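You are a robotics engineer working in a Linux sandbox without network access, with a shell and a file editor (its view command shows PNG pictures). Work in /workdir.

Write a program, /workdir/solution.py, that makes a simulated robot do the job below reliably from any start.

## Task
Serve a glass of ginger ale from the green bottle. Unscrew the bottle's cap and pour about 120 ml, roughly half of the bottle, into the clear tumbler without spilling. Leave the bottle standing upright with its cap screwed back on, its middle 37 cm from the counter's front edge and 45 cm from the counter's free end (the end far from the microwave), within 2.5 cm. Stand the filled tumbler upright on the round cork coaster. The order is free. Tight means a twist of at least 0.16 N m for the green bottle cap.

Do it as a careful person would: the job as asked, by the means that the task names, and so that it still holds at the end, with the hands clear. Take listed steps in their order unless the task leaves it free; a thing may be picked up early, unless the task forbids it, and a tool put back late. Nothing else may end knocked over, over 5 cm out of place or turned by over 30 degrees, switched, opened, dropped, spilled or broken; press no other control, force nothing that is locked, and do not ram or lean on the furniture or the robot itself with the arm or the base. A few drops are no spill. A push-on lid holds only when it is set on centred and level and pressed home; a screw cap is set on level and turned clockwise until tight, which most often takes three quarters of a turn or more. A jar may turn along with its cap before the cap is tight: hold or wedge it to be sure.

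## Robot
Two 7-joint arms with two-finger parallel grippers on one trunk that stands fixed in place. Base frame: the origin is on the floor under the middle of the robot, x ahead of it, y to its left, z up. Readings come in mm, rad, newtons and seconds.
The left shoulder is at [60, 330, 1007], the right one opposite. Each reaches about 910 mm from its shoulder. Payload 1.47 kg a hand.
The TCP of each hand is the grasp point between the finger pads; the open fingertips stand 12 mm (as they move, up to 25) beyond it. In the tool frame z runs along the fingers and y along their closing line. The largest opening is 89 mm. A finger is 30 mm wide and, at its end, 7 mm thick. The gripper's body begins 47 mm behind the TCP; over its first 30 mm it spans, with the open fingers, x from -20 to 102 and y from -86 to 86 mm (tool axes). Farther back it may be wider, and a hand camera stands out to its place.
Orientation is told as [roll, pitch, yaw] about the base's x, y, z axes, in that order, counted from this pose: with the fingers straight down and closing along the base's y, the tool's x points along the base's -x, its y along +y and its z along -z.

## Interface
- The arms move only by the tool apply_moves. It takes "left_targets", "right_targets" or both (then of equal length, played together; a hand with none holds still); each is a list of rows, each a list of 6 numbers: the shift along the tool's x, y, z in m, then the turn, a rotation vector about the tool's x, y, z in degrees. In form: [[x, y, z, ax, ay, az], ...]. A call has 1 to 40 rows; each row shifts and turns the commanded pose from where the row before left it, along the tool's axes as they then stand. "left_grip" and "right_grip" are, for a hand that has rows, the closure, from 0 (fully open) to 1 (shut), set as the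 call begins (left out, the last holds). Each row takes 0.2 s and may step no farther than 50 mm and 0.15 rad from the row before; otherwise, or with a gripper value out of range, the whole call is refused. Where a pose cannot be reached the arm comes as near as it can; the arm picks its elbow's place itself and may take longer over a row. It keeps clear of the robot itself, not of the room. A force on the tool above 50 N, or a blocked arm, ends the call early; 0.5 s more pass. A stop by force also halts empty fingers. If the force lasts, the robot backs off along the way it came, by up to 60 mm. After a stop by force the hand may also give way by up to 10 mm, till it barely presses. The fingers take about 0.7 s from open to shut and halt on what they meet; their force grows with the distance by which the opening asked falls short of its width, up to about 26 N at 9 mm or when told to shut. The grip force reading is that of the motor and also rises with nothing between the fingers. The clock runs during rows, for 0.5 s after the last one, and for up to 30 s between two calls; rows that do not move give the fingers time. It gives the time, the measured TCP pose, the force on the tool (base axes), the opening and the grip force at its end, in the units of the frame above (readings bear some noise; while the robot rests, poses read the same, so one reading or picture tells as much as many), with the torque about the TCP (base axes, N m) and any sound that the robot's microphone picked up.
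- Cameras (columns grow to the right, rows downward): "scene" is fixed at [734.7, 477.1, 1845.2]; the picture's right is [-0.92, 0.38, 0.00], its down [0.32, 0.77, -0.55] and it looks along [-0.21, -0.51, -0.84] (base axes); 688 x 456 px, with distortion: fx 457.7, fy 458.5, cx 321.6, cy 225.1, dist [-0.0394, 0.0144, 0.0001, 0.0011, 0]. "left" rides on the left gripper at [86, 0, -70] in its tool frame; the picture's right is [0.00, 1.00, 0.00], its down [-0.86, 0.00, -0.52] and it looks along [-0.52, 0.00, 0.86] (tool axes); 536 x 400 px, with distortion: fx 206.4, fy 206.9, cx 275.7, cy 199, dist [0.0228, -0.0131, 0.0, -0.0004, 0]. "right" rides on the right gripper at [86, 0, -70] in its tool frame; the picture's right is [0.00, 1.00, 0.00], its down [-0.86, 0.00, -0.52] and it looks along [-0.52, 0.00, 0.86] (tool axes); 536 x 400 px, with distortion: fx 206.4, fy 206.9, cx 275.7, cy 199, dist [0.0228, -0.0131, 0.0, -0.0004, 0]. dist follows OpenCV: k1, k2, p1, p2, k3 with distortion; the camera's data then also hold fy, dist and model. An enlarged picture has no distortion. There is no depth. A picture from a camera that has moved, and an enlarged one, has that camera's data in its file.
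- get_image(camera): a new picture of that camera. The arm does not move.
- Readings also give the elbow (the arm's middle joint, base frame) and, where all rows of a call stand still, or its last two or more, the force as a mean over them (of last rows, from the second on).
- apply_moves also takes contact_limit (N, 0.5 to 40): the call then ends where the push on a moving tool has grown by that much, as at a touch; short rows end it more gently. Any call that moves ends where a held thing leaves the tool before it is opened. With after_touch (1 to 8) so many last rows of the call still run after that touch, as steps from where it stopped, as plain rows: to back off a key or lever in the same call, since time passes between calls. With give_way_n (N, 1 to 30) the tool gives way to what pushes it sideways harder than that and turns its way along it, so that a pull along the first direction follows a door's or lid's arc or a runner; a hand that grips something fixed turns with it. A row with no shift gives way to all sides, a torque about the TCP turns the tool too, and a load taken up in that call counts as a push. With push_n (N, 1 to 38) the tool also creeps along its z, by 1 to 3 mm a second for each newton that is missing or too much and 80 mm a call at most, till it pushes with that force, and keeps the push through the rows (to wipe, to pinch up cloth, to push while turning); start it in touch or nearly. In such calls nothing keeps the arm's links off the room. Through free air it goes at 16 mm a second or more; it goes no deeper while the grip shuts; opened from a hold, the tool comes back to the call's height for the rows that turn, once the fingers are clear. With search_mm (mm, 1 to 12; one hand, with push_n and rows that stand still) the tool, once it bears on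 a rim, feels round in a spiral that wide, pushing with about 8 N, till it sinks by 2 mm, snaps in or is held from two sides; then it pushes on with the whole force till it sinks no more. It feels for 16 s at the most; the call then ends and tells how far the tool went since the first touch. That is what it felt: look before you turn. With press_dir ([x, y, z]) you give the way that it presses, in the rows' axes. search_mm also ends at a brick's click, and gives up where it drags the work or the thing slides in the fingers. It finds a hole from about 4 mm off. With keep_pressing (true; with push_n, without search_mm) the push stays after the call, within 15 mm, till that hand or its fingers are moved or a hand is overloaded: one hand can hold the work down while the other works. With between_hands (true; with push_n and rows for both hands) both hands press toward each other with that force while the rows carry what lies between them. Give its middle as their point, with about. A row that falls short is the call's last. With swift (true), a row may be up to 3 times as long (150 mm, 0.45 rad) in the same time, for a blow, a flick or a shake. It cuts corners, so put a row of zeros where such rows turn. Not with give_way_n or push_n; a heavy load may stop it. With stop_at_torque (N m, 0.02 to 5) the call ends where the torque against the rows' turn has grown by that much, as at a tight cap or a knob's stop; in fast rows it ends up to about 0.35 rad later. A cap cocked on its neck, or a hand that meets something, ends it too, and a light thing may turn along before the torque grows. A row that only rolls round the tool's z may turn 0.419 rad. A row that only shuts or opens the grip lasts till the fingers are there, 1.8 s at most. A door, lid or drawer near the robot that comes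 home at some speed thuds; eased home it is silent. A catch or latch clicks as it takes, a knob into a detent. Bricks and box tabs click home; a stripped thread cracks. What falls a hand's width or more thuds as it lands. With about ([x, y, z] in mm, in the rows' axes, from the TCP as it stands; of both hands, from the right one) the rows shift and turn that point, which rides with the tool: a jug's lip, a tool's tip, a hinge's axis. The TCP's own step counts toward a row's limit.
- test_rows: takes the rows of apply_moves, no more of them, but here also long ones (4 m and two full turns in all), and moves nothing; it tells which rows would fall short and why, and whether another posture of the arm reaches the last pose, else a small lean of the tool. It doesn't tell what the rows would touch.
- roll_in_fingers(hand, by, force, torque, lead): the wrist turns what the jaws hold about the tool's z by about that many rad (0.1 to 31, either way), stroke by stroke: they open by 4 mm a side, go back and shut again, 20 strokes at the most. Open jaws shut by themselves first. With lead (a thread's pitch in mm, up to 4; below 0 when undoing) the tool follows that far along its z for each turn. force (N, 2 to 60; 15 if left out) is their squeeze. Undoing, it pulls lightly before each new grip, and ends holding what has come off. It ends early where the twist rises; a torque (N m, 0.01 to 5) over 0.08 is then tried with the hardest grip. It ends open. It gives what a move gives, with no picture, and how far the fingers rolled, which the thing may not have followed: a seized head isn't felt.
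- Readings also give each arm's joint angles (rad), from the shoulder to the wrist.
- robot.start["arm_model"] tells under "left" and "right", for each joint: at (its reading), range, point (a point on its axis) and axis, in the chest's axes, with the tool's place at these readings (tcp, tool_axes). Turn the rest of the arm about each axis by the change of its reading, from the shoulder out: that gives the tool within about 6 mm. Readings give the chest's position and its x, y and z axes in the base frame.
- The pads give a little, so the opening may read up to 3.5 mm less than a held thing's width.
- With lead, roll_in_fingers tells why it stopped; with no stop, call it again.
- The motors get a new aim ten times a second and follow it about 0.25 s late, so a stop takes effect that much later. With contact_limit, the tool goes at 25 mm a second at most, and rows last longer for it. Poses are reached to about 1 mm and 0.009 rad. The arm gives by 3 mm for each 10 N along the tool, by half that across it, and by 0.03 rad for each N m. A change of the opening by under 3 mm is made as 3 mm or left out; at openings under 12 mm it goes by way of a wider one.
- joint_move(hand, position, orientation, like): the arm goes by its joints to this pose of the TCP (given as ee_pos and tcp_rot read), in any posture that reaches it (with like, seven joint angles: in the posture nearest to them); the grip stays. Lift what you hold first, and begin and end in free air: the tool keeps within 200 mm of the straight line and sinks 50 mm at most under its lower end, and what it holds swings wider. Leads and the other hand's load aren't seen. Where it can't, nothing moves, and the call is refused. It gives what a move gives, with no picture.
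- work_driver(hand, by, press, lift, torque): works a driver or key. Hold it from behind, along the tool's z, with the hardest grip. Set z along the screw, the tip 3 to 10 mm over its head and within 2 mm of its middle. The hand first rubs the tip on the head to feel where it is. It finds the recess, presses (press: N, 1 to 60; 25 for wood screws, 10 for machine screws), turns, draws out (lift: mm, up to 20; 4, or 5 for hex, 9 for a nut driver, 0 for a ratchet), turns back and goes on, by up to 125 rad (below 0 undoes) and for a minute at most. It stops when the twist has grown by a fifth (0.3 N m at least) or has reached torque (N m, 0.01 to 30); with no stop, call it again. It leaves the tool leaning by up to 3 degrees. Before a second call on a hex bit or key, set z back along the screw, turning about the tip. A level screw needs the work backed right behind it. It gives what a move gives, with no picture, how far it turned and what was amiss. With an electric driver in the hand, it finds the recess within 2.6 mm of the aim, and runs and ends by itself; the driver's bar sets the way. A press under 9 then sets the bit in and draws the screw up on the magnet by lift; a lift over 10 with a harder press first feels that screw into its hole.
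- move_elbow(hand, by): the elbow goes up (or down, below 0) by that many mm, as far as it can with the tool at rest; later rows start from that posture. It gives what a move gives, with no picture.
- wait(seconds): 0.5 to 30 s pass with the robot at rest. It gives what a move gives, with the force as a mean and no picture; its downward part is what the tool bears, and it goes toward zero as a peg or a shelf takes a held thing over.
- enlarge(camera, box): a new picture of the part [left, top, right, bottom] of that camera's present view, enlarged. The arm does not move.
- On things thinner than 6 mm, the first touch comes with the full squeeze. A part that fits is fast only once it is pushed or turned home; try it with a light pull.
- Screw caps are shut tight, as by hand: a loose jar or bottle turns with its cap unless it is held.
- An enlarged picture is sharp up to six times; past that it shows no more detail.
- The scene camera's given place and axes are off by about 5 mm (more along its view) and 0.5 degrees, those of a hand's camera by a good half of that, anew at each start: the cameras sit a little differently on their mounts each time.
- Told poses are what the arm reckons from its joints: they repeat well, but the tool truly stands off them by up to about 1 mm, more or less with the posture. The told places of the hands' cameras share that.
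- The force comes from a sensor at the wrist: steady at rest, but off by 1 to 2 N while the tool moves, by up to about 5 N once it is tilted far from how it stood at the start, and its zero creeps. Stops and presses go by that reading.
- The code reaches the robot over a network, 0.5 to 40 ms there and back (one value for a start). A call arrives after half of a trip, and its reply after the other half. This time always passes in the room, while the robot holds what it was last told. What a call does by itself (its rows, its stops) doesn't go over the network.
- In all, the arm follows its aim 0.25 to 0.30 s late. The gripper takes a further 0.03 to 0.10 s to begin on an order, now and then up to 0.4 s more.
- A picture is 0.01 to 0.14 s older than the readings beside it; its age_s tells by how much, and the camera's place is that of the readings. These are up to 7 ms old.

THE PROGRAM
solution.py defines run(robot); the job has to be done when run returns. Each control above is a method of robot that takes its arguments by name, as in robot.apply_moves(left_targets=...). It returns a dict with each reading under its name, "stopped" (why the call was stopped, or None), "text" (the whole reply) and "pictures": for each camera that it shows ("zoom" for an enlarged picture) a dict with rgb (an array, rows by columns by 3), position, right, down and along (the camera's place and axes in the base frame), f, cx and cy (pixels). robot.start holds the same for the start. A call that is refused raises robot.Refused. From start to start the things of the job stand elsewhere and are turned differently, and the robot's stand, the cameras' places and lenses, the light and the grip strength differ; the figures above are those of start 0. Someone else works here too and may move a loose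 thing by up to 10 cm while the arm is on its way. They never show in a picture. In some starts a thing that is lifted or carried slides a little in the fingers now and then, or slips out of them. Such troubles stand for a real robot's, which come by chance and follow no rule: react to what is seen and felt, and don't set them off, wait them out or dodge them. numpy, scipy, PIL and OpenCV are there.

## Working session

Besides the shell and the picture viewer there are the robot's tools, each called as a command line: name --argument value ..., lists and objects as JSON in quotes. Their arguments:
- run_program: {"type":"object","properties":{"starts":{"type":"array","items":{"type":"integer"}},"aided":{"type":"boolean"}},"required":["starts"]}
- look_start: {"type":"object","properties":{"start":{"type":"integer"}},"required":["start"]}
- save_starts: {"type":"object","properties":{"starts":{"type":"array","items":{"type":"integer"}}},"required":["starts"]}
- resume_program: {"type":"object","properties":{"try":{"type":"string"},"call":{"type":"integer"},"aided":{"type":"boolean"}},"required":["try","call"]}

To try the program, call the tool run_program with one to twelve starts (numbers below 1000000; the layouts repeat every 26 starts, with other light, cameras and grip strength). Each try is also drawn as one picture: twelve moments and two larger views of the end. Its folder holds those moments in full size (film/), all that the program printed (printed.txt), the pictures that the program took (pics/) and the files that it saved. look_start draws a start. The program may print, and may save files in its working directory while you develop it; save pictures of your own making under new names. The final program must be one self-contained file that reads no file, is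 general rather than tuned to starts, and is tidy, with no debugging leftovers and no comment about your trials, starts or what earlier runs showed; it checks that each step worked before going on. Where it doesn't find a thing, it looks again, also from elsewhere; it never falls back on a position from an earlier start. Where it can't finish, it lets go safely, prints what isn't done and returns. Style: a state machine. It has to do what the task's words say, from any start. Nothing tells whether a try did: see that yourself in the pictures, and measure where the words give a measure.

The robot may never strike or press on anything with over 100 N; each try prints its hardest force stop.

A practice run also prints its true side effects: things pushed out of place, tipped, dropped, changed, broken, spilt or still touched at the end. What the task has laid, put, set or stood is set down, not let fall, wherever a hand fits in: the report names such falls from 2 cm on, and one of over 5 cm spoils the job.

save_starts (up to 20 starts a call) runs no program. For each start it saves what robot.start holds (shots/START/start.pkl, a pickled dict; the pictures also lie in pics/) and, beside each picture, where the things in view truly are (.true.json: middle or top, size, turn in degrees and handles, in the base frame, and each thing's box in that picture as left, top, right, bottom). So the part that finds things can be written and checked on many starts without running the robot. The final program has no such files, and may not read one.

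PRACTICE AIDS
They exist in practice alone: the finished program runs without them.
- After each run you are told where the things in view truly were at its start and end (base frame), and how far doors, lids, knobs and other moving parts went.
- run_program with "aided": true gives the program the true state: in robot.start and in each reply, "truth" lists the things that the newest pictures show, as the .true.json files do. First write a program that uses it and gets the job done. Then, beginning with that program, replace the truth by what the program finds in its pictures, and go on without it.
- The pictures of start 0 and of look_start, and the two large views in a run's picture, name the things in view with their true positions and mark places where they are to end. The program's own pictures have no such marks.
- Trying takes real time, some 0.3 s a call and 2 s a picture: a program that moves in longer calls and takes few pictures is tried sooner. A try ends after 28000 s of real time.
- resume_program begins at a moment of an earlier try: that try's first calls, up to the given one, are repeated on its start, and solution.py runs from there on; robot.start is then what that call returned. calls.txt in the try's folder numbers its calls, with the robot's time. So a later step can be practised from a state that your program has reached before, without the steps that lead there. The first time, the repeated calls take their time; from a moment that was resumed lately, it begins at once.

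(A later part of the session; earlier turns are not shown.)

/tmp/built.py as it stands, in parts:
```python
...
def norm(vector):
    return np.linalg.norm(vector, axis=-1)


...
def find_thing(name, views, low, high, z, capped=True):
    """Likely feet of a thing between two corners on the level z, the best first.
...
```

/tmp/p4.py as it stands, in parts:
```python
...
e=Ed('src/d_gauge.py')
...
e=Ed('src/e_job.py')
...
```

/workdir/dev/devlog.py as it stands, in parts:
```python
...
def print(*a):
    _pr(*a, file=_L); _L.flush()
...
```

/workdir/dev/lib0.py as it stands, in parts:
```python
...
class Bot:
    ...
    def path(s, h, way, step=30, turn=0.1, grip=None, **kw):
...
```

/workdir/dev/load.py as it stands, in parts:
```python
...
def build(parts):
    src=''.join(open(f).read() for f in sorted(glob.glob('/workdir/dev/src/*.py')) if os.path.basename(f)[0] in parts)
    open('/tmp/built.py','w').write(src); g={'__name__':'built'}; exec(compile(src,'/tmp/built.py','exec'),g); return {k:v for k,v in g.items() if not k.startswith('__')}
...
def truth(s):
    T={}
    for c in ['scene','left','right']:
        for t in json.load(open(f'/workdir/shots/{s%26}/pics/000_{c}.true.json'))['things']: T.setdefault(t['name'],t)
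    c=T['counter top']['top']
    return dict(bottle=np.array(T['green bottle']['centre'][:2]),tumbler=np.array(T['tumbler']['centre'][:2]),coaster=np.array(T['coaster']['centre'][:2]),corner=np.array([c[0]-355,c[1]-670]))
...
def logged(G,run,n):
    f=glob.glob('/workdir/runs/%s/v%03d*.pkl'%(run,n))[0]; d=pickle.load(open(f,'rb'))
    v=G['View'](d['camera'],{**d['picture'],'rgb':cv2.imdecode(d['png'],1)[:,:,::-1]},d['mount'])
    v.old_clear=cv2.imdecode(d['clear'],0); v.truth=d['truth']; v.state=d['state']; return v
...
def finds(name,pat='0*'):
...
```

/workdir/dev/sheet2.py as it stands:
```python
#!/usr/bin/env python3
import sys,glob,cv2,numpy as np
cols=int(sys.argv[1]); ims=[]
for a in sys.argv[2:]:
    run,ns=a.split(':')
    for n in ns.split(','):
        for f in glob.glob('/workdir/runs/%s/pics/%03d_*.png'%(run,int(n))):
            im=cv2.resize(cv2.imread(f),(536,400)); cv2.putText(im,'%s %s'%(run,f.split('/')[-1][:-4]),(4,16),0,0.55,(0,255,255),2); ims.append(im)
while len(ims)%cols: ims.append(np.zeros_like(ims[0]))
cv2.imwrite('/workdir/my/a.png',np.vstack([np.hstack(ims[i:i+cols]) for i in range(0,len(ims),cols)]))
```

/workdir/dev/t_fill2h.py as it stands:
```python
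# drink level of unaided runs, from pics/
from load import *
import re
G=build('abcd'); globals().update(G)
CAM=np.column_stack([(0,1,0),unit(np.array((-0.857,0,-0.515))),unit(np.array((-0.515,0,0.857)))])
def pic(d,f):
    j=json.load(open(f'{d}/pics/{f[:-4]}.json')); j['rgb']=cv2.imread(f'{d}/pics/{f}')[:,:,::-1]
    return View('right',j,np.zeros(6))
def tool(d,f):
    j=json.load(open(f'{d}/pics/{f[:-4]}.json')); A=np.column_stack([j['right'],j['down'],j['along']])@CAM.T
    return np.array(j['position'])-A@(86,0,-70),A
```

View /workdir/my/a.png

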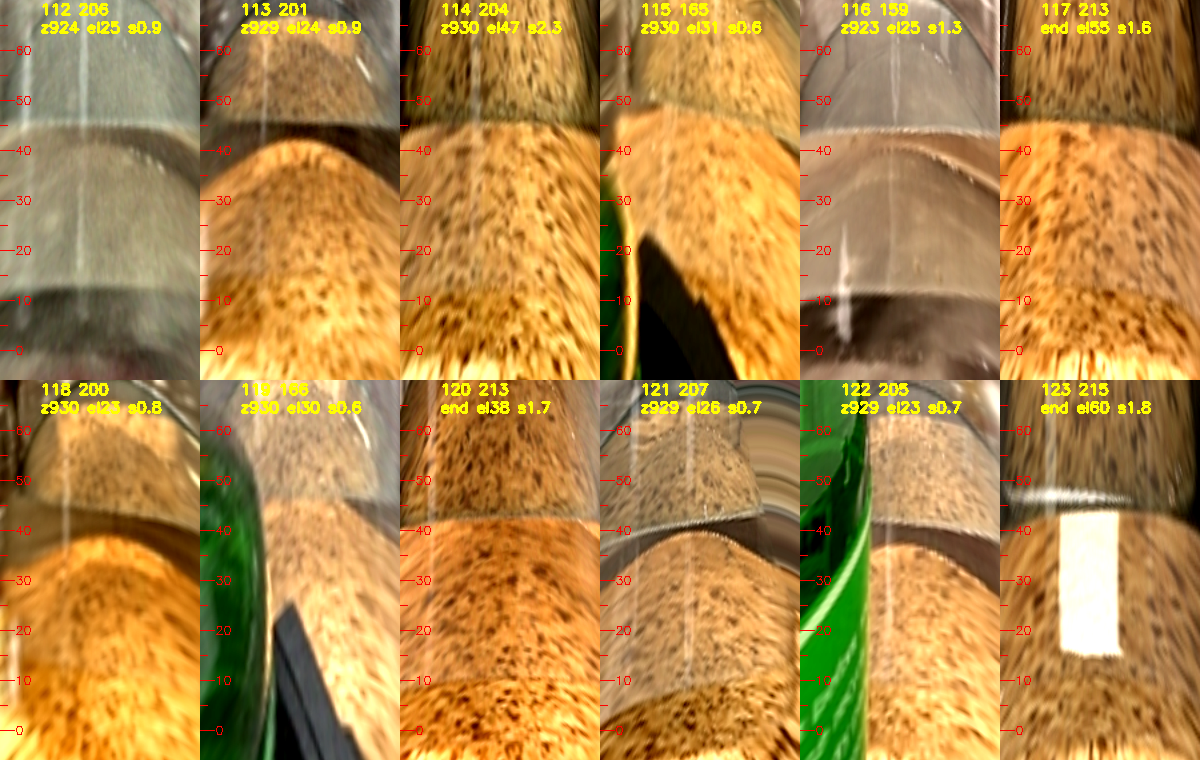

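run_program --starts '[124,125,126,127,128,129,130,131,132,133,134,135]'

```text
start 124: the program ran to its end; ended at 493 s after 218 calls; force stops 0; side effects: none; picture: runs/031_start124/film.png
truly, at the start (base frame, mm): green bottle middle [709.0, -214.0, 999.0], turned 107.0 degrees; tumbler middle [481.0, 203.0, 971.0], turned 88.0 degrees; counter top top [685.0, 170.0, 925.0], turned 0.0 degrees; coaster middle [585.0, 54.0, 928.0], turned -157.0 degrees; pill bottle cap middle [755.0, 250.0, 1044.0], turned 0.0 degrees
truly, at the end (base frame, mm): green bottle middle [704.0, -48.0, 999.0], turned 103.0 degrees; tumbler middle [585.0, 54.0, 977.0], turned 95.0 degrees; counter top top [685.0, 170.0, 925.0], turned 0.0 degrees; coaster middle [585.0, 54.0, 928.0], turned -157.0 degrees
transfer: the tumbler has moved by 99 mm

start 125: the program ran to its end; ended at 523 s after 240 calls; force stops 0; side effects: none; picture: runs/031_start125/film.png
truly, at the start (base frame, mm): green bottle middle [651.0, 67.0, 999.0], turned -3.0 degrees; tumbler middle [478.0, -116.0, 971.0], turned 119.0 degrees; counter top top [735.0, 120.0, 925.0], turned 0.0 degrees; coaster middle [594.0, 491.0, 928.0], turned -81.0 degrees; green bottle cap middle [651.0, 67.0, 1070.0], turned -3.0 degrees
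truly, at the end (base frame, mm): green bottle middle [756.0, -98.0, 999.0], turned -24.0 degrees; tumbler middle [593.0, 490.0, 977.0], turned 122.0 degrees; counter top top [735.0, 120.0, 925.0], turned 0.0 degrees; coaster middle [594.0, 491.0, 928.0], turned -81.0 degrees; soup can lid middle [550.0, 854.0, 1027.0], turned -10.0 degrees
truly, parts that move: top counter drawer slides from 0 (shut) to 400 (open) mm: 0 at the start, 0 to 0 on the way, 0 at the end

start 126: the program ran to its end; ended at 550 s after 259 calls; force stops 0; side effects: none; picture: runs/031_start126/film.png
truly, at the start (base frame, mm): green bottle middle [555.0, -312.0, 999.0], turned 29.0 degrees; tumbler middle [505.0, -199.0, 971.0], turned -82.0 degrees; counter top top [685.0, 120.0, 925.0], turned 0.0 degrees; coaster middle [436.0, 189.0, 928.0], turned -1.0 degrees; green bottle cap middle [555.0, -312.0, 1070.0], turned 29.0 degrees; pill bottle cap middle [810.0, 200.0, 1044.0], turned 0.0 degrees
truly, at the end (base frame, mm): green bottle middle [704.0, -97.0, 999.0], turned 25.0 degrees; tumbler middle [519.0, 172.0, 977.0], turned -79.0 degrees; counter top top [685.0, 120.0, 925.0], turned 0.0 degrees; coaster middle [518.0, 172.0, 928.0], turned -2.0 degrees; soup can middle [500.0, 854.0, 976.0], turned -10.0 degrees
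recap: the left hand was stopped on its way

start 127: the program ran to its end; ended at 518 s after 227 calls; force stops 0; side effects: none; picture: runs/031_start127/film.png
truly, at the start (base frame, mm): green bottle middle [746.0, -278.0, 999.0], turned -125.0 degrees; tumbler middle [494.0, -226.0, 971.0], turned 28.0 degrees; counter top top [685.0, -30.0, 925.0], turned 0.0 degrees; coaster middle [382.0, 223.0, 928.0], turned 70.0 degrees
truly, at the end (base frame, mm): green bottle middle [705.0, -249.0, 999.0], turned -124.0 degrees; tumbler middle [383.0, 223.0, 977.0], turned 31.0 degrees; counter top top [685.0, -30.0, 925.0], turned 0.0 degrees; coaster middle [382.0, 223.0, 928.0], turned 70.0 degrees; soup can ring pull middle [499.0, 696.0, 1029.0], turned to -0.0 degrees (shut 0.0, open 90.0); soup can lid middle [500.0, 704.0, 1027.0], turned -10.0 degrees; soup can middle [500.0, 704.0, 976.0], turned -10.0 degrees; sugar jar cap middle [526.0, 831.0, 1032.0], turned 8.0 degrees; sugar jar middle [526.0, 831.0, 981.0], turned 8.0 degrees
truly, parts that move: soup can ring pull turns from 0 (shut) to 90 (open) degrees: -0 at the start, -0 to -0 on the way, -0 at the end

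start 128: the program ran to its end; ended at 506 s after 213 calls; force stops 0; side effects: none; picture: runs/031_start128/film.png
truly, at the start (base frame, mm): green bottle middle [683.0, -244.0, 999.0], turned -22.0 degrees; tumbler middle [729.0, -44.0, 971.0], turned -26.0 degrees; counter top top [685.0, -30.0, 925.0], turned 0.0 degrees; coaster middle [395.0, 112.0, 928.0], turned 144.0 degrees
truly, at the end (base frame, mm): green bottle middle [703.0, -252.0, 999.0], turned -67.0 degrees; tumbler middle [395.0, 110.0, 977.0], turned -27.0 degrees; counter top top [685.0, -30.0, 925.0], turned 0.0 degrees; coaster middle [395.0, 112.0, 928.0], turned 144.0 degrees; soup can ring pull middle [499.0, 696.0, 1029.0], turned to -0.0 degrees (shut 0.0, open 90.0); soup can lid middle [500.0, 704.0, 1027.0], turned -10.0 degrees; soup can middle [500.0, 704.0, 976.0], turned -10.0 degrees; sugar jar cap middle [526.0, 831.0, 1032.0], turned 8.0 degrees; sugar jar middle [526.0, 831.0, 981.0], turned 8.0 degrees
truly, parts that move: soup can ring pull turns from 0 (shut) to 90 (open) degrees: -0 at the start, -0 to -0 on the way, -0 at the end

start 129: the program ran to its end; ended at 500 s after 202 calls; force stops 0; side effects: none; picture: runs/031_start129/film.png
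truly, at the start (base frame, mm): green bottle middle [785.0, -201.0, 999.0], turned -130.0 degrees; tumbler middle [479.0, -198.0, 971.0], turned 158.0 degrees; counter top top [685.0, 70.0, 925.0], turned 0.0 degrees; coaster middle [523.0, 283.0, 928.0], turned -87.0 degrees; green bottle cap middle [785.0, -201.0, 1070.0], turned -130.0 degrees
truly, at the end (base frame, mm): green bottle middle [703.0, -151.0, 999.0], turned -97.0 degrees; tumbler middle [524.0, 284.0, 977.0], turned 174.0 degrees; counter top top [685.0, 70.0, 925.0], turned 0.0 degrees; coaster middle [523.0, 283.0, 928.0], turned -87.0 degrees; soup can lid middle [500.0, 804.0, 1027.0], turned -10.0 degrees; soup can middle [500.0, 804.0, 976.0], turned -10.0 degrees

start 130: the program ran to its end; ended at 528 s after 203 calls; force stops 0; side effects: none; picture: runs/031_start130/film.png
truly, at the start (base frame, mm): green bottle middle [699.0, -309.0, 999.0], turned -24.0 degrees; tumbler middle [545.0, -47.0, 971.0], turned 110.0 degrees; counter top top [685.0, -30.0, 925.0], turned 0.0 degrees; coaster middle [438.0, 301.0, 928.0], turned -22.0 degrees
truly, at the end (base frame, mm): green bottle middle [702.0, -253.0, 999.0], turned -13.0 degrees; tumbler middle [438.0, 302.0, 977.0], turned 85.0 degrees; counter top top [685.0, -30.0, 925.0], turned 0.0 degrees; coaster middle [438.0, 301.0, 928.0], turned -22.0 degrees; soup can ring pull middle [499.0, 696.0, 1029.0], turned to -0.0 degrees (shut 0.0, open 90.0); soup can lid middle [500.0, 704.0, 1027.0], turned -10.0 degrees; soup can middle [500.0, 704.0, 976.0], turned -10.0 degrees; sugar jar middle [526.0, 831.0, 981.0], turned 8.0 degrees
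truly, parts that move: soup can ring pull turns from 0 (shut) to 90 (open) degrees: -0 at the start, -0 to -0 on the way, -0 at the end

start 131: the program ran to its end; ended at 529 s after 249 calls; force stops 0; side effects: none; picture: runs/031_start131/film.png
truly, at the start (base frame, mm): green bottle middle [748.0, -195.0, 999.0], turned -1.0 degrees; tumbler middle [544.0, -180.0, 971.0], turned -122.0 degrees; counter top top [735.0, 120.0, 925.0], turned 0.0 degrees; coaster middle [467.0, 244.0, 928.0], turned 164.0 degrees
truly, at the end (base frame, mm): green bottle middle [753.0, -99.0, 999.0], turned -5.0 degrees; tumbler middle [467.0, 243.0, 977.0], turned -124.0 degrees; counter top top [735.0, 120.0, 925.0], turned 0.0 degrees; coaster middle [467.0, 244.0, 928.0], turned 164.0 degrees; soup can lid middle [550.0, 854.0, 1027.0], turned -10.0 degrees
truly, parts that move: top counter drawer slides from 0 (shut) to 400 (open) mm: 0 at the start, 0 to 0 on the way, 0 at the end; second counter drawer slides from 0 (shut) to 400 (open) mm: 0 at the start, 0 to 0 on the way, 0 at the end

start 132: the program ran to its end; ended at 547 s after 237 calls; force stops 0; side effects: none; picture: runs/031_start132/film.png
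truly, at the start (base frame, mm): green bottle middle [714.0, -432.0, 999.0], turned -120.0 degrees; tumbler middle [730.0, -322.0, 971.0], turned -102.0 degrees; counter top top [735.0, 120.0, 925.0], turned 0.0 degrees; coaster middle [498.0, 3.0, 928.0], turned -165.0 degrees
truly, at the end (base frame, mm): green bottle middle [753.0, -101.0, 999.0], turned -89.0 degrees; tumbler middle [498.0, 16.0, 977.0], turned -40.0 degrees; counter top top [735.0, 120.0, 925.0], turned 0.0 degrees; coaster middle [498.0, 3.0, 928.0], turned -165.0 degrees
truly, parts that move: top counter drawer slides from 0 (shut) to 400 (open) mm: 0 at the start, 0 to 0 on the way, 0 at the end

start 133: the program ran to its end; ended at 461 s after 202 calls; force stops 0; side effects: none; picture: runs/031_start133/film.png
truly, at the start (base frame, mm): green bottle middle [815.0, -49.0, 999.0], turned 84.0 degrees; tumbler middle [698.0, 22.0, 971.0], turned 124.0 degrees; counter top top [685.0, 370.0, 925.0], turned 0.0 degrees; coaster middle [413.0, 54.0, 928.0], turned 38.0 degrees
truly, at the end (base frame, mm): green bottle middle [704.0, 148.0, 999.0], turned 123.0 degrees; tumbler middle [412.0, 55.0, 977.0], turned 172.0 degrees; counter top top [685.0, 370.0, 925.0], turned 0.0 degrees; coaster middle [413.0, 54.0, 928.0], turned 37.0 degrees

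start 134: the program ran to its end; ended at 611 s after 289 calls; force stops 0; side effects: none; picture: runs/031_start134/film.png
truly, at the start (base frame, mm): green bottle middle [707.0, -15.0, 999.0], turned 28.0 degrees; tumbler middle [462.0, -91.0, 971.0], turned 77.0 degrees; counter top top [735.0, 70.0, 925.0], turned 0.0 degrees; coaster middle [758.0, 186.0, 928.0], turned 60.0 degrees; green bottle cap middle [707.0, -15.0, 1070.0], turned 28.0 degrees
truly, at the end (base frame, mm): green bottle middle [753.0, -149.0, 999.0], turned 9.0 degrees; tumbler middle [759.0, 184.0, 977.0], turned 82.0 degrees; counter top top [735.0, 70.0, 925.0], turned 0.0 degrees; coaster middle [758.0, 186.0, 928.0], turned 60.0 degrees; soup can ring pull middle [549.0, 796.0, 1029.0], turned to -0.0 degrees (shut 0.0, open 90.0); soup can lid middle [550.0, 804.0, 1027.0], turned -10.0 degrees; soup can middle [550.0, 804.0, 976.0], turned -10.0 degrees
truly, parts that move: top counter drawer slides from 0 (shut) to 400 (open) mm: 0 at the start, 0 to 0 on the way, 0 at the end; second counter drawer slides from 0 (shut) to 400 (open) mm: 0 at the start, 0 to 0 on the way, 0 at the end; soup can ring pull turns from 0 (shut) to 90 (open) degrees: -0 at the start, -0 to -0 on the way, -0 at the end
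uncap: the left hand was stopped on its way
recap: the cap lies otherwise than was thought

start 135: the program ran to its end; ended at 488 s after 200 calls; force stops 0; side effects: none; picture: runs/031_start135/film.png
truly, at the start (base frame, mm): green bottle middle [903.0, -285.0, 999.0], turned 148.0 degrees; tumbler middle [601.0, -78.0, 971.0], turned 114.0 degrees; counter top top [685.0, -30.0, 925.0], turned 0.0 degrees; coaster middle [524.0, 177.0, 928.0], turned 1.0 degrees
truly, at the end (base frame, mm): green bottle middle [703.0, -252.0, 999.0], turned -163.0 degrees; tumbler middle [524.0, 176.0, 977.0], turned 102.0 degrees; counter top top [685.0, -30.0, 925.0], turned 0.0 degrees; coaster middle [524.0, 177.0, 928.0], turned 1.0 degrees; soup can ring pull middle [499.0, 696.0, 1029.0], turned to -0.0 degrees (shut 0.0, open 90.0); soup can lid middle [500.0, 704.0, 1027.0], turned -10.0 degrees; soup can middle [500.0, 704.0, 976.0], turned -10.0 degrees; sugar jar cap middle [526.0, 831.0, 1032.0], turned 8.0 degrees; sugar jar middle [526.0, 831.0, 981.0], turned 8.0 degrees
truly, parts that move: soup can ring pull turns from 0 (shut) to 90 (open) degrees: -0 at the start, -0 to -0 on the way, -0 at the end
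```

```bash
cd /workdir/dev; python3 t_fill2.py 031; cp /workdir/my/a.png /workdir/my/b.png; sed -n 14,237p ../runs/031_start132/calls.txt | cut -c1-50 | awk '{printf "%s:%s:%s ",$1,$2,substr($4,1,3)}'; echo; ls ../runs/031_start132/pics/*.png | xargs -n1 basename | sort -n | tr '\n' ' '
```

```text
14:37.6:app 15:37.6:enl 16:57.6:joi 17:59.8:joi 18:59.8:enl 19:61.4:app 20:61.4:enl 21:65.6:app 22:65.7:enl 23:67.1:wai 24:68.9:app 25:69.0:enl 26:69.2:enl 27:70.4:wai 28:72.0:app 29:73.0:wai 30:82.8:app 31:83.8:wai 32:93.8:app 33:94.8:wai 34:95.6:app 35:96.6:wai 36:99.0:app 37:100.0:wai 38:101.0:app 39:102.3:app 40:102.3:enl 41:104.1:app 42:108.3:joi 43:110.5:joi 44:113.6:joi 45:113.7:enl 46:115.2:app 47:115.2:enl 48:115.5:enl 49:119.5:app 50:119.6:enl 51:120.9:wai 52:122.6:app 53:122.7:enl 54:123.0:enl 55:124.5:wai 56:126.1:app 57:127.1:wai 58:139.3:app 59:140.4:wai 60:145.3:app 61:146.3:wai 62:147.4:app 63:148.4:wai 64:149.6:app 65:150.6:wai 66:158.5:app 67:159.5:wai 68:162.1:app 69:163.1:wai 70:164.3:app 71:165.6:app 72:165.6:enl 73:167.1:app 74:177.1:joi 75:178.0:joi 76:178.0:enl 77:179.5:app 78:179.5:enl 79:183.5:app 80:183.5:enl 81:184.7:wai 82:186.5:app 83:189.4:app 84:189.4:enl 85:191.9:app 86:191.9:enl 87:192.8:app 88:194.9:app 89:196.1:app 90:256.3:rol 91:257.7:app 92:266.3:app 93:267.5:app 94:269.4:app 95:270.4:app 96:271.6:app 97:271.6:enl 98:271.9:enl 99:274.7:app 100:275.9:app 101:277.9:joi 102:278.1:enl 103:278.2:enl 104:278.4:enl 105:279.8:wai 106:281.4:app 107:282.4:wai 108:285.3:app 109:286.3:wai 110:287.3:wai 111:287.3:enl 112:287.7:get 113:289.7:app 114:289.7:enl 115:290.0:get 116:291.2:app 117:292.4:app 118:293.4:wai 119:294.4:wai 120:295.4:wai 121:296.2:app 122:297.2:wai 123:298.2:wai 124:299.3:wai 125:300.0:app 126:301.1:wai 127:302.1:wai 128:303.1:wai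 129:303.9:app 130:306.2:app 131:308.0:app 132:309.0:wai 133:310.0:wai 134:310.8:app 135:311.8:wai 136:314.8:app 137:315.8:wai 138:318.3:app 139:319.4:wai 140:320.3:app 141:320.4:enl 142:321.3:app 143:322.4:wai 144:324.1:app 145:328.7:app 146:328.7:enl 147:330.9:app 148:330.9:enl 149:336.4:app 150:337.6:app 151:337.6:enl 152:338.0:enl 153:340.1:app 154:342.1:app 155:343.3:app 156:344.2:app 157:345.6:app 158:346.8:app 159:354.4:app 160:355.5:app 161:373.3:app 162:375.9:app 163:427.1:rol 164:427.8:app 165:429.0:app 166:430.1:app 167:432.8:joi 168:434.0:app 169:435.1:app 170:435.2:enl 171:436.7:app 172:440.5:joi 173:442.5:joi 174:442.6:enl 175:444.1:app 176:444.1:enl 177:448.5:app 178:448.5:enl 179:449.9:wai 180:451.5:app 181:451.6:enl 182:451.9:enl 183:453.0:wai 184:454.9:app 185:455.9:wai 186:458.9:app 187:459.9:wai 188:461.2:app 189:462.3:wai 190:463.6:app 191:464.6:wai 192:466.1:app 193:467.1:wai 194:470.9:app 195:471.9:wai 196:471.9:enl 197:472.0:enl 198:473.1:wai 199:474.2:app 200:475.2:wai 201:477.7:app 202:478.7:wai 203:479.7:app 204:480.7:app 205:481.9:app 206:481.9:enl 207:483.4:app 208:497.3:joi 209:500.5:joi 210:502.9:joi 211:502.9:enl 212:503.8:app 213:503.9:enl 214:507.7:app 215:507.8:enl 216:508.8:wai 217:510.2:app 218:510.3:enl 219:510.5:enl 220:511.9:wai 221:513.5:app 222:514.5:wai 223:524.3:app 224:525.3:wai 225:535.1:app 226:536.1:wai 227:538.7:app 228:539.7:wai 229:540.9:app 230:542.2:app 231:542.2:enl 232:543.3:app 233:544.0:joi 234:546.1:joi 235:546.2:enl 236:546.4:enl 237:546.6:enl 
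000_left.png 000_right.png 000_scene.png 003_left.png 004_right.png 007_left.png 008_right.png 010_left.png 011_right.png 013_left.png 014_right.png 017_zoom.png 021_zoom.png 023_zoom.png 026_zoom.png 029_zoom.png 030_zoom.png 048_zoom.png 054_zoom.png 057_zoom.png 058_zoom.png 060_zoom.png 064_zoom.png 065_zoom.png 086_zoom.png 092_zoom.png 094_zoom.png 096_zoom.png 101_zoom.png 103_zoom.png 116_zoom.png 117_zoom.png 121_zoom.png 122_zoom.png 123_zoom.png 131_zoom.png 132_right.png 134_zoom.png 135_right.png 163_zoom.png 168_zoom.png 170_zoom.png 174_zoom.png 175_zoom.png 196_zoom.png 200_zoom.png 202_zoom.png 204_zoom.png 208_zoom.png 209_zoom.png 223_zoom.png 224_zoom.png 234_zoom.png 240_zoom.png 242_zoom.png 244_zoom.png 247_zoom.png 248_zoom.png 261_zoom.png 265_zoom.png 266_zoom.png 267_zoom.png 
```

View /workdir/runs/031_start132/film.png

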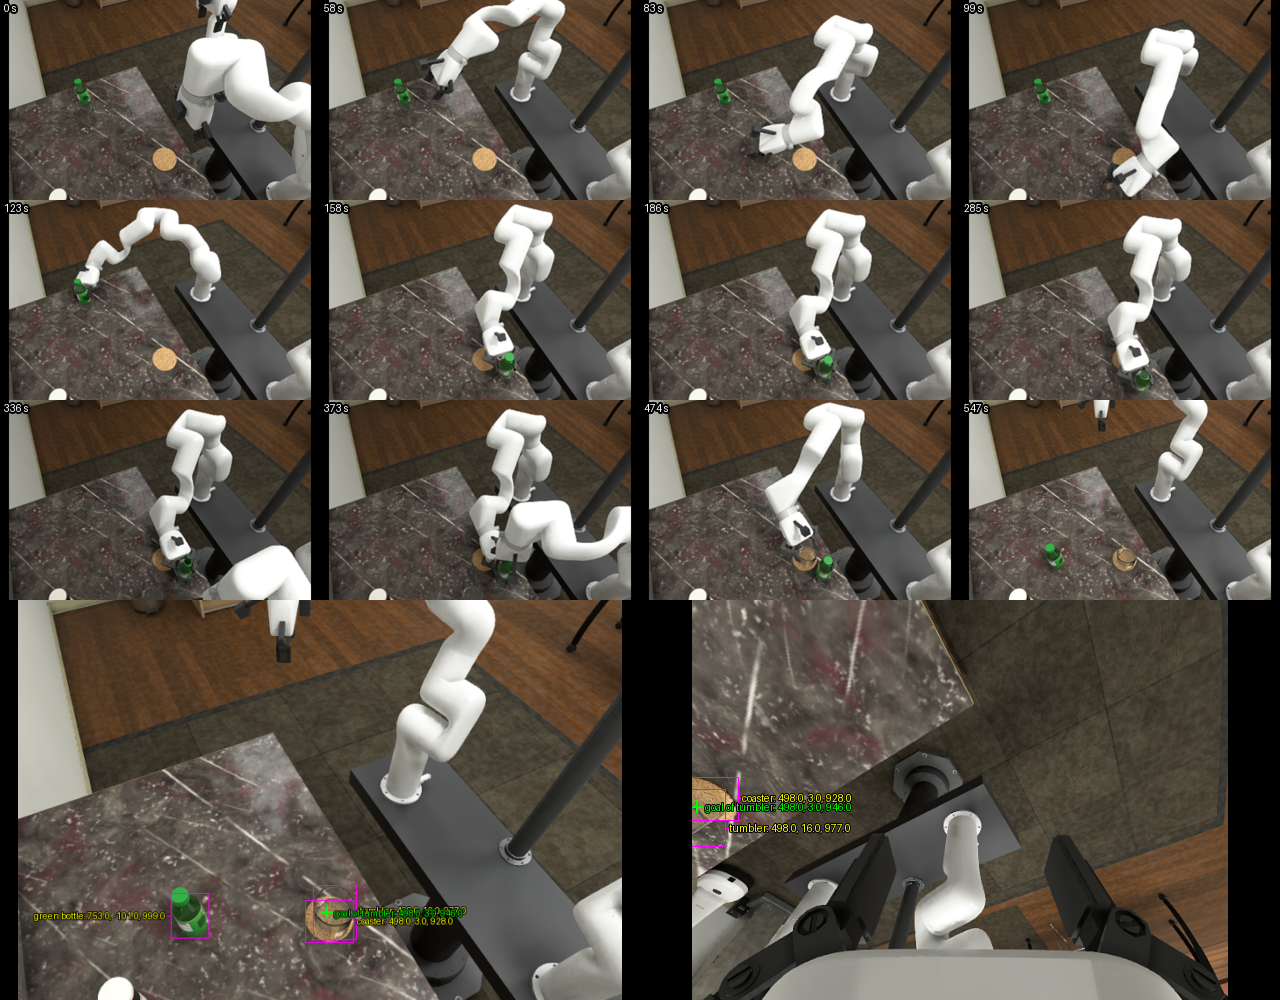

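View /workdir/my/b.png

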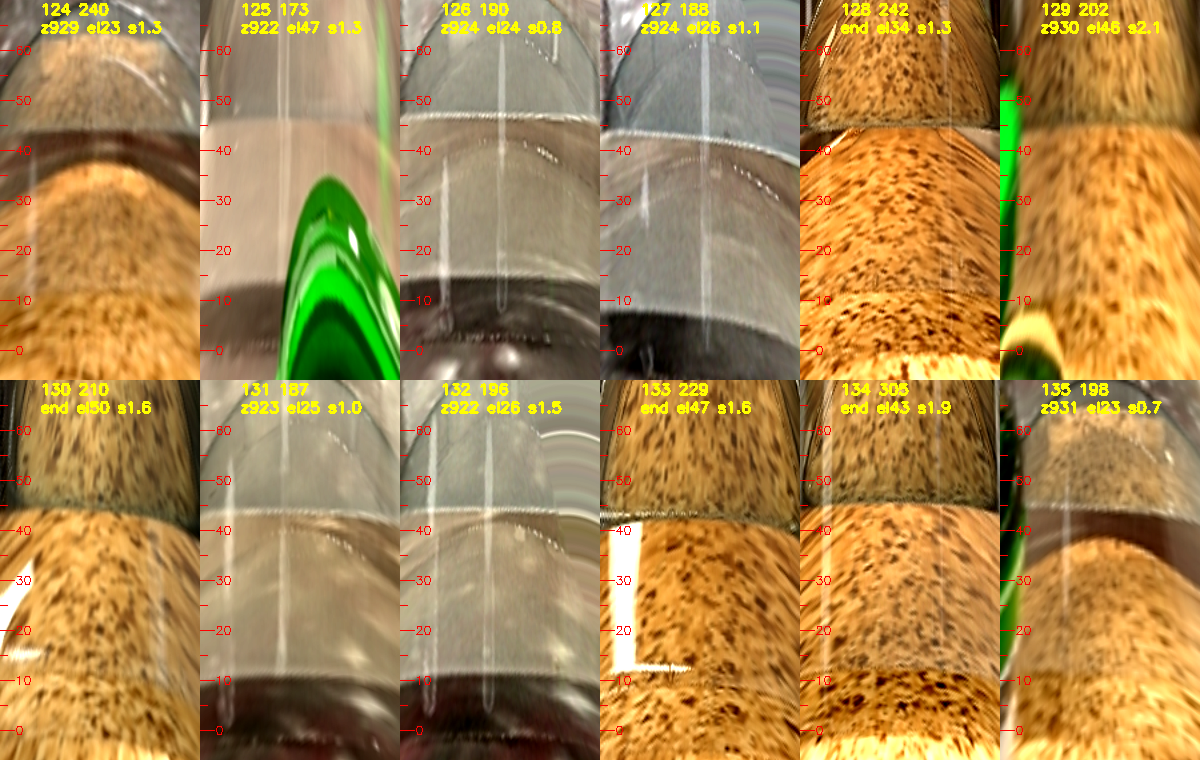

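```bash
cd /workdir/dev; ./sheet2.py 3 031_start132:202,204,208,223,224,234,265,266,267; cat > /tmp/t4.py <<'EOF'
import sys; sys.path.insert(0,'/workdir/dev')
from t_fill2h import *
d='/workdir/runs/031_start132'
for n,name,f in ((208,'coaster',(498,3,925)),(209,'coaster',(498,3,925)),(223,'coaster',(498,3,925)),(224,'coaster',(498,3,925)),(234,'tumbler',(498,16,931)),(234,'coaster',(498,3,925)),(266,'coaster',(498,3,925)),(267,'tumbler',(498,16,931))):
    v=pic(d,'%d_zoom.png'%n); f=np.array(f,float)
    print(n,name,tool(d,'%d_zoom.png'%n)[0].round(1),[(a.round(1).tolist(),round(float(s),2)) for a,s in find_thing(name,[v],f[:2]-25,f[:2]+26,f[2])][:1])
EOF
python3 /tmp/t4.py
```

```text
208 coaster [ 677.8  256.6 1685. ] [([495.1, 10.0, 925.0], 1.59)]
209 coaster [ 677.8  256.6 1685. ] [([495.5, 10.0, 925.0], 2.12)]
223 coaster [ 499.9    2.4 1028.7] [([501.2, -0.2, 925.0], 0.47)]
224 coaster [ 499.9    2.4 1028.7] [([499.2, 18.4, 925.0], 1.0)]
234 tumbler [ 507.   -54.  1043.5] [([499.0, 13.5, 931.0], 1.52)]
234 coaster [ 507.   -54.  1043.5] [([499.9, 4.6, 925.0], 2.11)]
266 coaster [ 677.8  256.6 1685. ] [([496.6, 11.5, 925.0], 2.05)]
267 tumbler [ 677.8  256.6 1685. ] [([497.5, 23.7, 931.0], 1.9)]
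```

View /workdir/my/a.png

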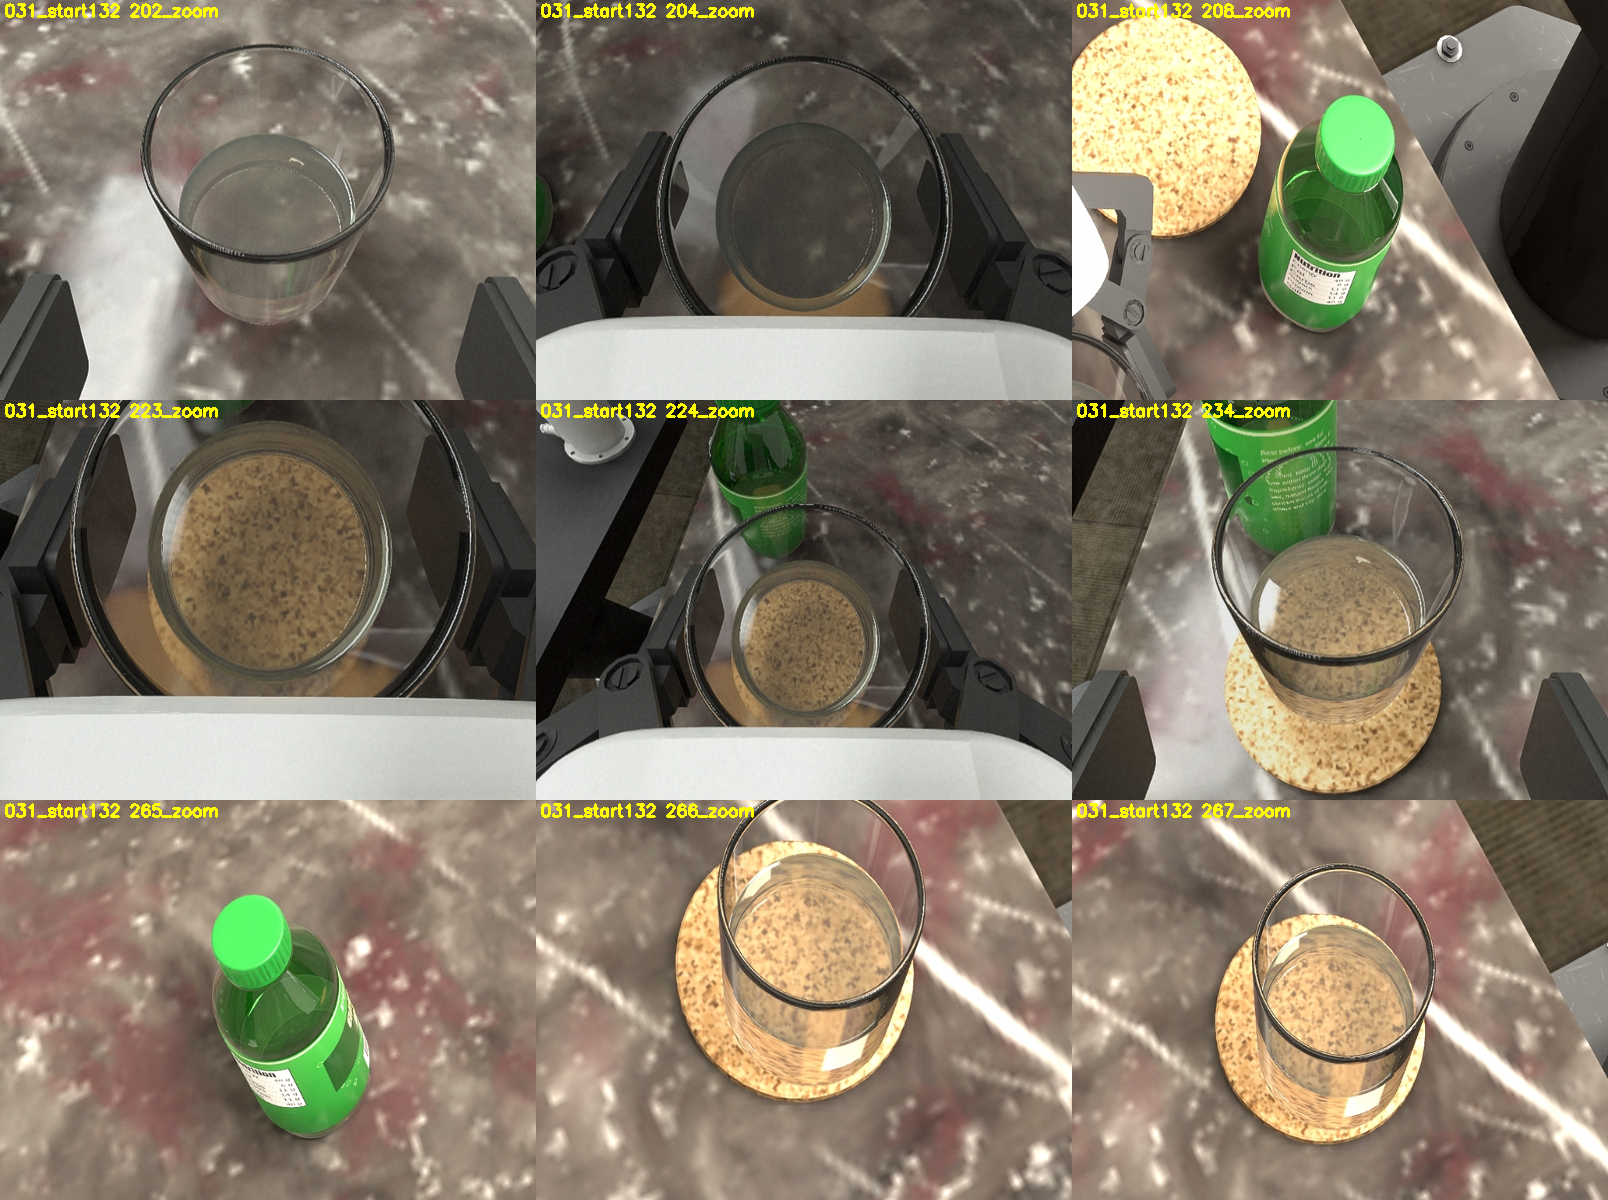

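```bash
cd /workdir/dev; cat > /tmp/t5.py <<'EOF'
import sys; sys.path.insert(0,'/workdir/dev')
from load import *
G=build('abcde'); globals().update(G)
rows=[]
for r,n,f in finds('coaster','02[2-8]*'):
    try: v=logged(G,r,n)
    except Exception: continue
    if 'coaster' not in v.truth: continue
    C=v.truth['coaster']; T=v.truth.get('tumbler')
    over=T is not None and norm((T-C)[:2])<40 and T[2]>985
    on=T is not None and norm((T-C)[:2])<40 and T[2]<=985
    p,s=f[0]; rows.append((over,on,v.camera!='scene',s,norm((np.array(p)-C)[:2]),r,n))
for nm,sel in (('over',lambda e:e[0]),('on',lambda e:e[1]),('free',lambda e:not e[0] and not e[1])):
    R=[e for e in rows if sel(e)]; S=np.array([e[3] for e in R]); E=np.array([e[4] for e in R])
    print(nm,len(R),'score',np.percentile(S,[0,5,25,50,90]).round(2),'err ok',np.percentile(E[S>=1],[50,90,100]).round(1))
print(sorted((round(e[3],2),round(float(e[4]),1)) for e in rows if e[0]))
print([(round(e[3],2),round(float(e[4]),1),e[1],e[5],e[6]) for e in rows if not e[0] and (e[3]<1.3 or e[4]>6)])
EOF
python3 /tmp/t5.py
```

```text
over 53 score [0.38 0.51 0.76 0.96 2.19] err ok [ 1.3  2.3 10.9]
on 152 score [0.   0.11 1.19 1.65 2.04] err ok [ 1.6  4.  10.1]
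free 94 score [0.08 0.24 1.42 1.62 1.99] err ok [2.  4.  5.4]
[(0.38, 23.6), (0.43, 5.8), (0.5, 0.8), (0.51, 13.7), (0.59, 15.3), (0.6, 5.8), (0.61, 13.4), (0.63, 38.8), (0.64, 12.2), (0.67, 11.6), (0.7, 2.9), (0.71, 5.7), (0.73, 13.5), (0.76, 39.3), (0.78, 11.3), (0.79, 12.8), (0.82, 0.7), (0.83, 15.1), (0.85, 11.5), (0.85, 13.5), (0.86, 10.4), (0.9, 2.7), (0.91, 10.4), (0.92, 13.6), (0.93, 1.1), (0.93, 1.2), (0.96, 0.4), (1.04, 1.1), (1.07, 6.8), (1.08, 1.8), (1.08, 1.9), (1.08, 10.9), (1.09, 2.0), (1.28, 1.7), (1.31, 1.0), (1.33, 0.1), (1.33, 2.6), (1.48, 1.6), (1.5, 0.6), (1.63, 1.2), (1.68, 1.9), (1.7, 0.0), (1.83, 1.6), (1.93, 1.9), (1.96, 0.4), (2.12, 0.9), (2.13, 0.5), (2.21, 0.8), (2.21, 1.2), (2.23, 1.5), (2.25, 1.1), (2.42, 1.4), (2.8, 1.0)]
[(1.2, 1.6, np.False_, '022_start22', 185), (0.89, 12.2, np.True_, '022_start40', 60), (1.19, 10.1, np.True_, '022_start40', 61), (0.02, 33.5, np.True_, '022_start40', 183), (0.11, 137.4, np.True_, '022_start40', 184), (0.47, 33.0, np.True_, '022_start40', 192), (0.0, 29.3, np.True_, '022_start40', 204), (0.11, 138.0, np.True_, '022_start40', 205), (0.5, 33.5, np.True_, '022_start40', 213), (0.0, 29.8, np.True_, '022_start40', 225), (0.11, 136.3, np.True_, '022_start40', 226), (0.08, 14.9, np.False_, '022_start47', 52), (0.14, 11.0, np.False_, '022_start47', 53), (0.71, 8.3, np.False_, '022_start47', 96), (0.94, 8.5, np.False_, '022_start47', 97), (0.19, 18.7, np.False_, '022_start58', 27), (1.29, 4.1, np.False_, '022_start58', 129), (0.15, 34.0, np.False_, '022_start58', 161), (0.49, 150.8, np.False_, '022_start58', 162), (1.08, 1.8, np.False_, '022_start58', 239), (1.16, 1.7, np.True_, '022_start58', 277), (0.22, 34.8, np.True_, '022_start58', 285), (1.1, 1.4, np.True_, '022_start58', 286), (1.2, 1.6, np.True_, '022_start58',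 297), (0.25, 40.7, np.True_, '022_start58', 305), (1.09, 1.6, np.True_, '022_start58', 306), (1.12, 1.4, np.True_, '022_start58', 317), (0.28, 39.9, np.True_, '022_start58', 326), (1.18, 1.6, np.True_, '022_start58', 327), (1.18, 1.6, np.True_, '022_start58', 338), (0.21, 35.9, np.True_, '022_start58', 346), (1.2, 1.6, np.True_, '022_start58', 347), (1.19, 1.6, np.True_, '022_start58', 358), (1.24, 1.6, np.True_, '022_start58', 407), (0.98, 7.8, np.True_, '022_start59', 72), (1.29, 7.0, np.True_, '022_start59', 73), (0.04, 17.4, np.True_, '022_start61', 188), (0.02, 83.6, np.True_, '022_start61', 189), (0.71, 13.7, np.True_, '022_start62', 62), (0.96, 11.9, np.True_, '022_start62', 63), (1.29, 7.8, np.True_, '022_start62', 71), (0.74, 12.5, np.True_, '022_start62', 82), (0.97, 10.6, np.True_, '022_start62', 83), (1.09, 3.1, np.True_, '022_start62', 126), (0.23, 13.8, np.True_, '022_start62', 203), (0.36, 7.8, np.True_, '022_start62', 204), (1.18, 0.1, np.True_, '022_start63', 180), (1.0, 4.4, np.False_, '022_start64', 69), (1.06, 3.8, np.True_, '022_start64', 186), (1.2, 5.2, np.False_, '022_start8', 51), (0.17, 27.7, np.True_, '022_start8', 209), (0.1, 115.0, np.True_, '022_start8', 210), (1.03, 1.5, np.False_, '023_start58', 25), (0.22, 26.1, np.False_, '023_start58', 39), (0.25, 15.3, np.False_, '023_start58', 40), (1.13, 1.5, np.False_, '023_start58', 205), (1.11, 1.7, np.True_, '023_start58', 265), (1.18, 1.5, np.True_, '023_start58', 305), (0.56, 24.0, np.True_, '023_start71', 210), (1.28, 5.1, np.False_, '028_start107', 26), (1.01, 4.1, np.True_, '028_start107', 211)]
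```

```bash
cd /workdir/dev; for s in 126 134; do ls ../runs/031_start$s/pics/*.png | xargs -n1 basename | sort -n | sed 's/_zoom.png//;s/.png//' | tr '\n' ' '; echo;  sed -n 60,215p ../runs/031_start$s/calls.txt | cut -c1-50 | awk '{printf "%s:%s:%s ",$1,$2,substr($4,1,3)}'; echo; done
```

```text
000_left 000_right 000_scene 003_left 004_right 007_left 008_right 010_left 011_right 013_left 014_right 018 022 024 027 030 031 048 053 056 057 059 063 064 080 085 087 090 094 096 110 111 115 116 124 125_right 127 128_right 156 161 164 167 168 180 181 182 183 184 185 188 190 192 197 199 202 203 224 228 230 232 236 250 260 264 266 268 271 272 285 289 290 291 
60:130.6:wai 61:133.3:app 62:134.3:wai 63:135.5:app 64:136.6:app 65:136.7:enl 66:138.2:app 67:152.6:joi 68:155.8:joi 69:155.9:enl 70:157.4:app 71:157.4:enl 72:161.4:app 73:161.4:enl 74:162.7:wai 75:164.4:app 76:167.4:app 77:167.4:enl 78:169.7:app 79:169.7:enl 80:170.5:app 81:172.5:app 82:174.0:app 83:234.6:rol 84:236.0:app 85:244.5:app 86:245.7:app 87:247.7:app 88:248.7:app 89:249.8:app 90:249.8:enl 91:250.2:enl 92:253.1:app 93:254.3:app 94:256.2:joi 95:256.3:enl 96:256.5:enl 97:258.0:wai 98:259.7:app 99:260.7:wai 100:263.5:app 101:264.5:wai 102:265.5:wai 103:265.5:enl 104:265.9:get 105:267.9:app 106:268.0:enl 107:268.3:get 108:269.7:app 109:270.9:app 110:271.9:wai 111:272.9:wai 112:273.9:wai 113:274.6:app 114:275.7:wai 115:276.7:wai 116:277.7:wai 117:278.5:app 118:279.5:wai 119:280.5:wai 120:281.5:wai 121:282.2:app 122:284.6:app 123:286.4:app 124:287.4:wai 125:288.4:wai 126:289.2:app 127:290.2:wai 128:293.1:app 129:294.1:wai 130:296.6:app 131:297.6:wai 132:298.6:app 133:298.6:enl 134:299.6:app 135:300.6:wai 136:302.1:app 137:306.7:app 138:306.7:enl 139:309.0:app 140:309.0:enl 141:314.4:app 142:315.6:app 143:315.7:enl 144:315.9:enl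 145:317.6:app 146:319.8:app 147:320.5:app 148:322.1:app 149:323.3:app 150:324.3:app 151:325.3:wai 152:326.5:app 153:327.7:app 154:329.0:app 155:329.1:enl 156:329.4:enl 157:329.5:enl 158:329.7:enl 159:329.8:enl 160:330.3:enl 161:333.8:joi 162:335.3:joi 163:335.3:enl 164:336.8:app 165:336.8:enl 166:340.7:app 167:340.8:enl 168:341.9:wai 169:343.3:app 170:347.8:app 171:347.9:enl 172:350.2:app 173:350.2:enl 174:356.9:app 175:358.0:app 176:358.0:enl 177:358.4:enl 178:360.6:app 179:362.5:app 180:363.7:app 181:364.7:app 182:366.1:app 183:367.6:app 184:376.0:app 185:377.2:app 186:395.1:app 187:397.7:app 188:448.6:rol 189:449.4:app 190:450.3:app 191:451.5:app 192:453.4:joi 193:454.6:app 194:455.8:app 195:455.8:enl 196:457.4:app 197:462.9:joi 198:465.5:joi 199:465.5:enl 200:467.0:app 201:467.0:enl 202:471.2:app 203:471.2:enl 204:472.6:wai 205:474.1:app 206:474.2:enl 207:475.5:wai 208:477.4:app 209:478.4:wai 210:479.2:app 211:480.2:wai 212:481.6:app 213:482.6:wai 214:484.0:app 215:485.0:wai 
000_left 000_right 000_scene 003_left 004_right 007_left 008_right 010_left 011_right 013_left 014_right 018 022 024 027 030 031 050 060 066 068 069 072 075 076 091 097 099 102 106 108 126 127 128 129 130 131 135 137 139 142 143 151 152_right 154 155_right 183 188 190 194 195 204 207_left 208_right 211_left 212_right 214_left 215_right 217_left 218_right 219 220 224 225 234 235 242 243 251 252 258 260 262 266 268 272 273 293 297 299 301 304 305 318 322 323 324 
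60:126.6:wai 61:128.4:app 62:128.5:enl 63:128.8:enl 64:130.4:wai 65:132.0:app 66:133.1:wai 67:139.1:app 68:140.2:wai 69:146.2:app 70:147.2:wai 71:149.7:app 72:150.8:wai 73:152.0:app 74:153.3:app 75:153.4:enl 76:155.1:app 77:167.4:joi 78:170.9:joi 79:171.0:enl 80:173.4:app 81:173.4:enl 82:177.4:app 83:177.5:enl 84:178.8:wai 85:180.5:app 86:183.3:app 87:183.3:enl 88:185.6:app 89:185.7:enl 90:186.6:app 91:188.5:app 92:189.7:app 93:250.5:rol 94:251.9:app 95:260.1:app 96:261.2:app 97:262.4:app 98:263.6:app 99:264.7:app 100:265.7:wai 101:267.8:app 102:269.1:app 103:270.5:app 104:270.6:enl 105:270.9:enl 106:271.1:enl 107:271.6:enl 108:272.5:enl 109:273.4:enl 110:281.4:joi 111:282.3:joi 112:282.4:enl 113:284.3:app 114:284.3:enl 115:288.4:app 116:288.5:enl 117:289.8:wai 118:291.6:app 119:291.7:enl 120:291.9:enl 121:293.3:wai 122:295.0:app 123:296.0:wai 124:302.1:app 125:303.1:wai 126:304.1:wai 127:304.2:enl 128:304.6:get 129:306.7:app 130:306.8:enl 131:307.2:get 132:308.4:app 133:309.8:app 134:310.9:wai 135:311.9:wai 136:312.9:wai 137:313.7:app 138:314.8:wai 139:315.8:wai 140:316.8:wai 141:317.6:app 142:318.7:wai 143:319.7:wai 144:320.8:wai 145:321.6:app 146:324.1:app 147:326.1:app 148:327.1:wai 149:328.1:wai 150:329.0:app 151:330.0:wai 152:336.1:app 153:337.1:wai 154:339.8:app 155:340.8:wai 156:342.0:app 157:342.1:enl 158:343.0:app 159:344.1:wai 160:345.8:app 161:350.4:app 162:350.4:enl 163:352.7:app 164:352.7:enl 165:358.2:app 166:359.5:app 167:359.6:enl 168:360.0:enl 169:362.3:app 170:363.7:app 171:364.9:app 172:366.0:app 173:367.0:wai 174:368.2:app 175:369.4:app 176:371.0:app 177:371.1:enl 178:373.2:joi 179:376.4:joi 180:376.4:get 181:376.5:get 182:379.3:app 183:379.4:get 184:379.4:get 185:381.3:app 186:381.3:get 187:381.4:get 188:383.0:app 189:383.0:get 190:383.1:get 191:383.7:enl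 192:384.0:enl 193:392.3:joi 194:394.3:joi 195:395.9:app 196:395.9:enl 197:396.2:enl 198:398.0:app 199:400.0:app 200:401.0:app 201:404.8:app 202:406.4:app 203:407.4:app 204:408.6:app 205:408.7:enl 206:408.9:enl 207:411.6:app 208:412.8:app 209:420.0:joi 210:424.5:joi 211:425.9:app 212:426.0:enl 213:426.2:enl 214:427.9:app 215:429.7:app 
```

```bash
cd /workdir/dev; ./sheet2.py 4 031_start126:168,180,181,184,185,203 031_start134:126,130,131,195,219,251; python3 -c "
import cv2; i=cv2.imread('/workdir/my/a.png'); cv2.imwrite('/workdir/my/a.png',cv2.resize(i,None,fx=0.65,fy=0.65,interpolation=cv2.INTER_AREA))"
```

```text
(no output)
```

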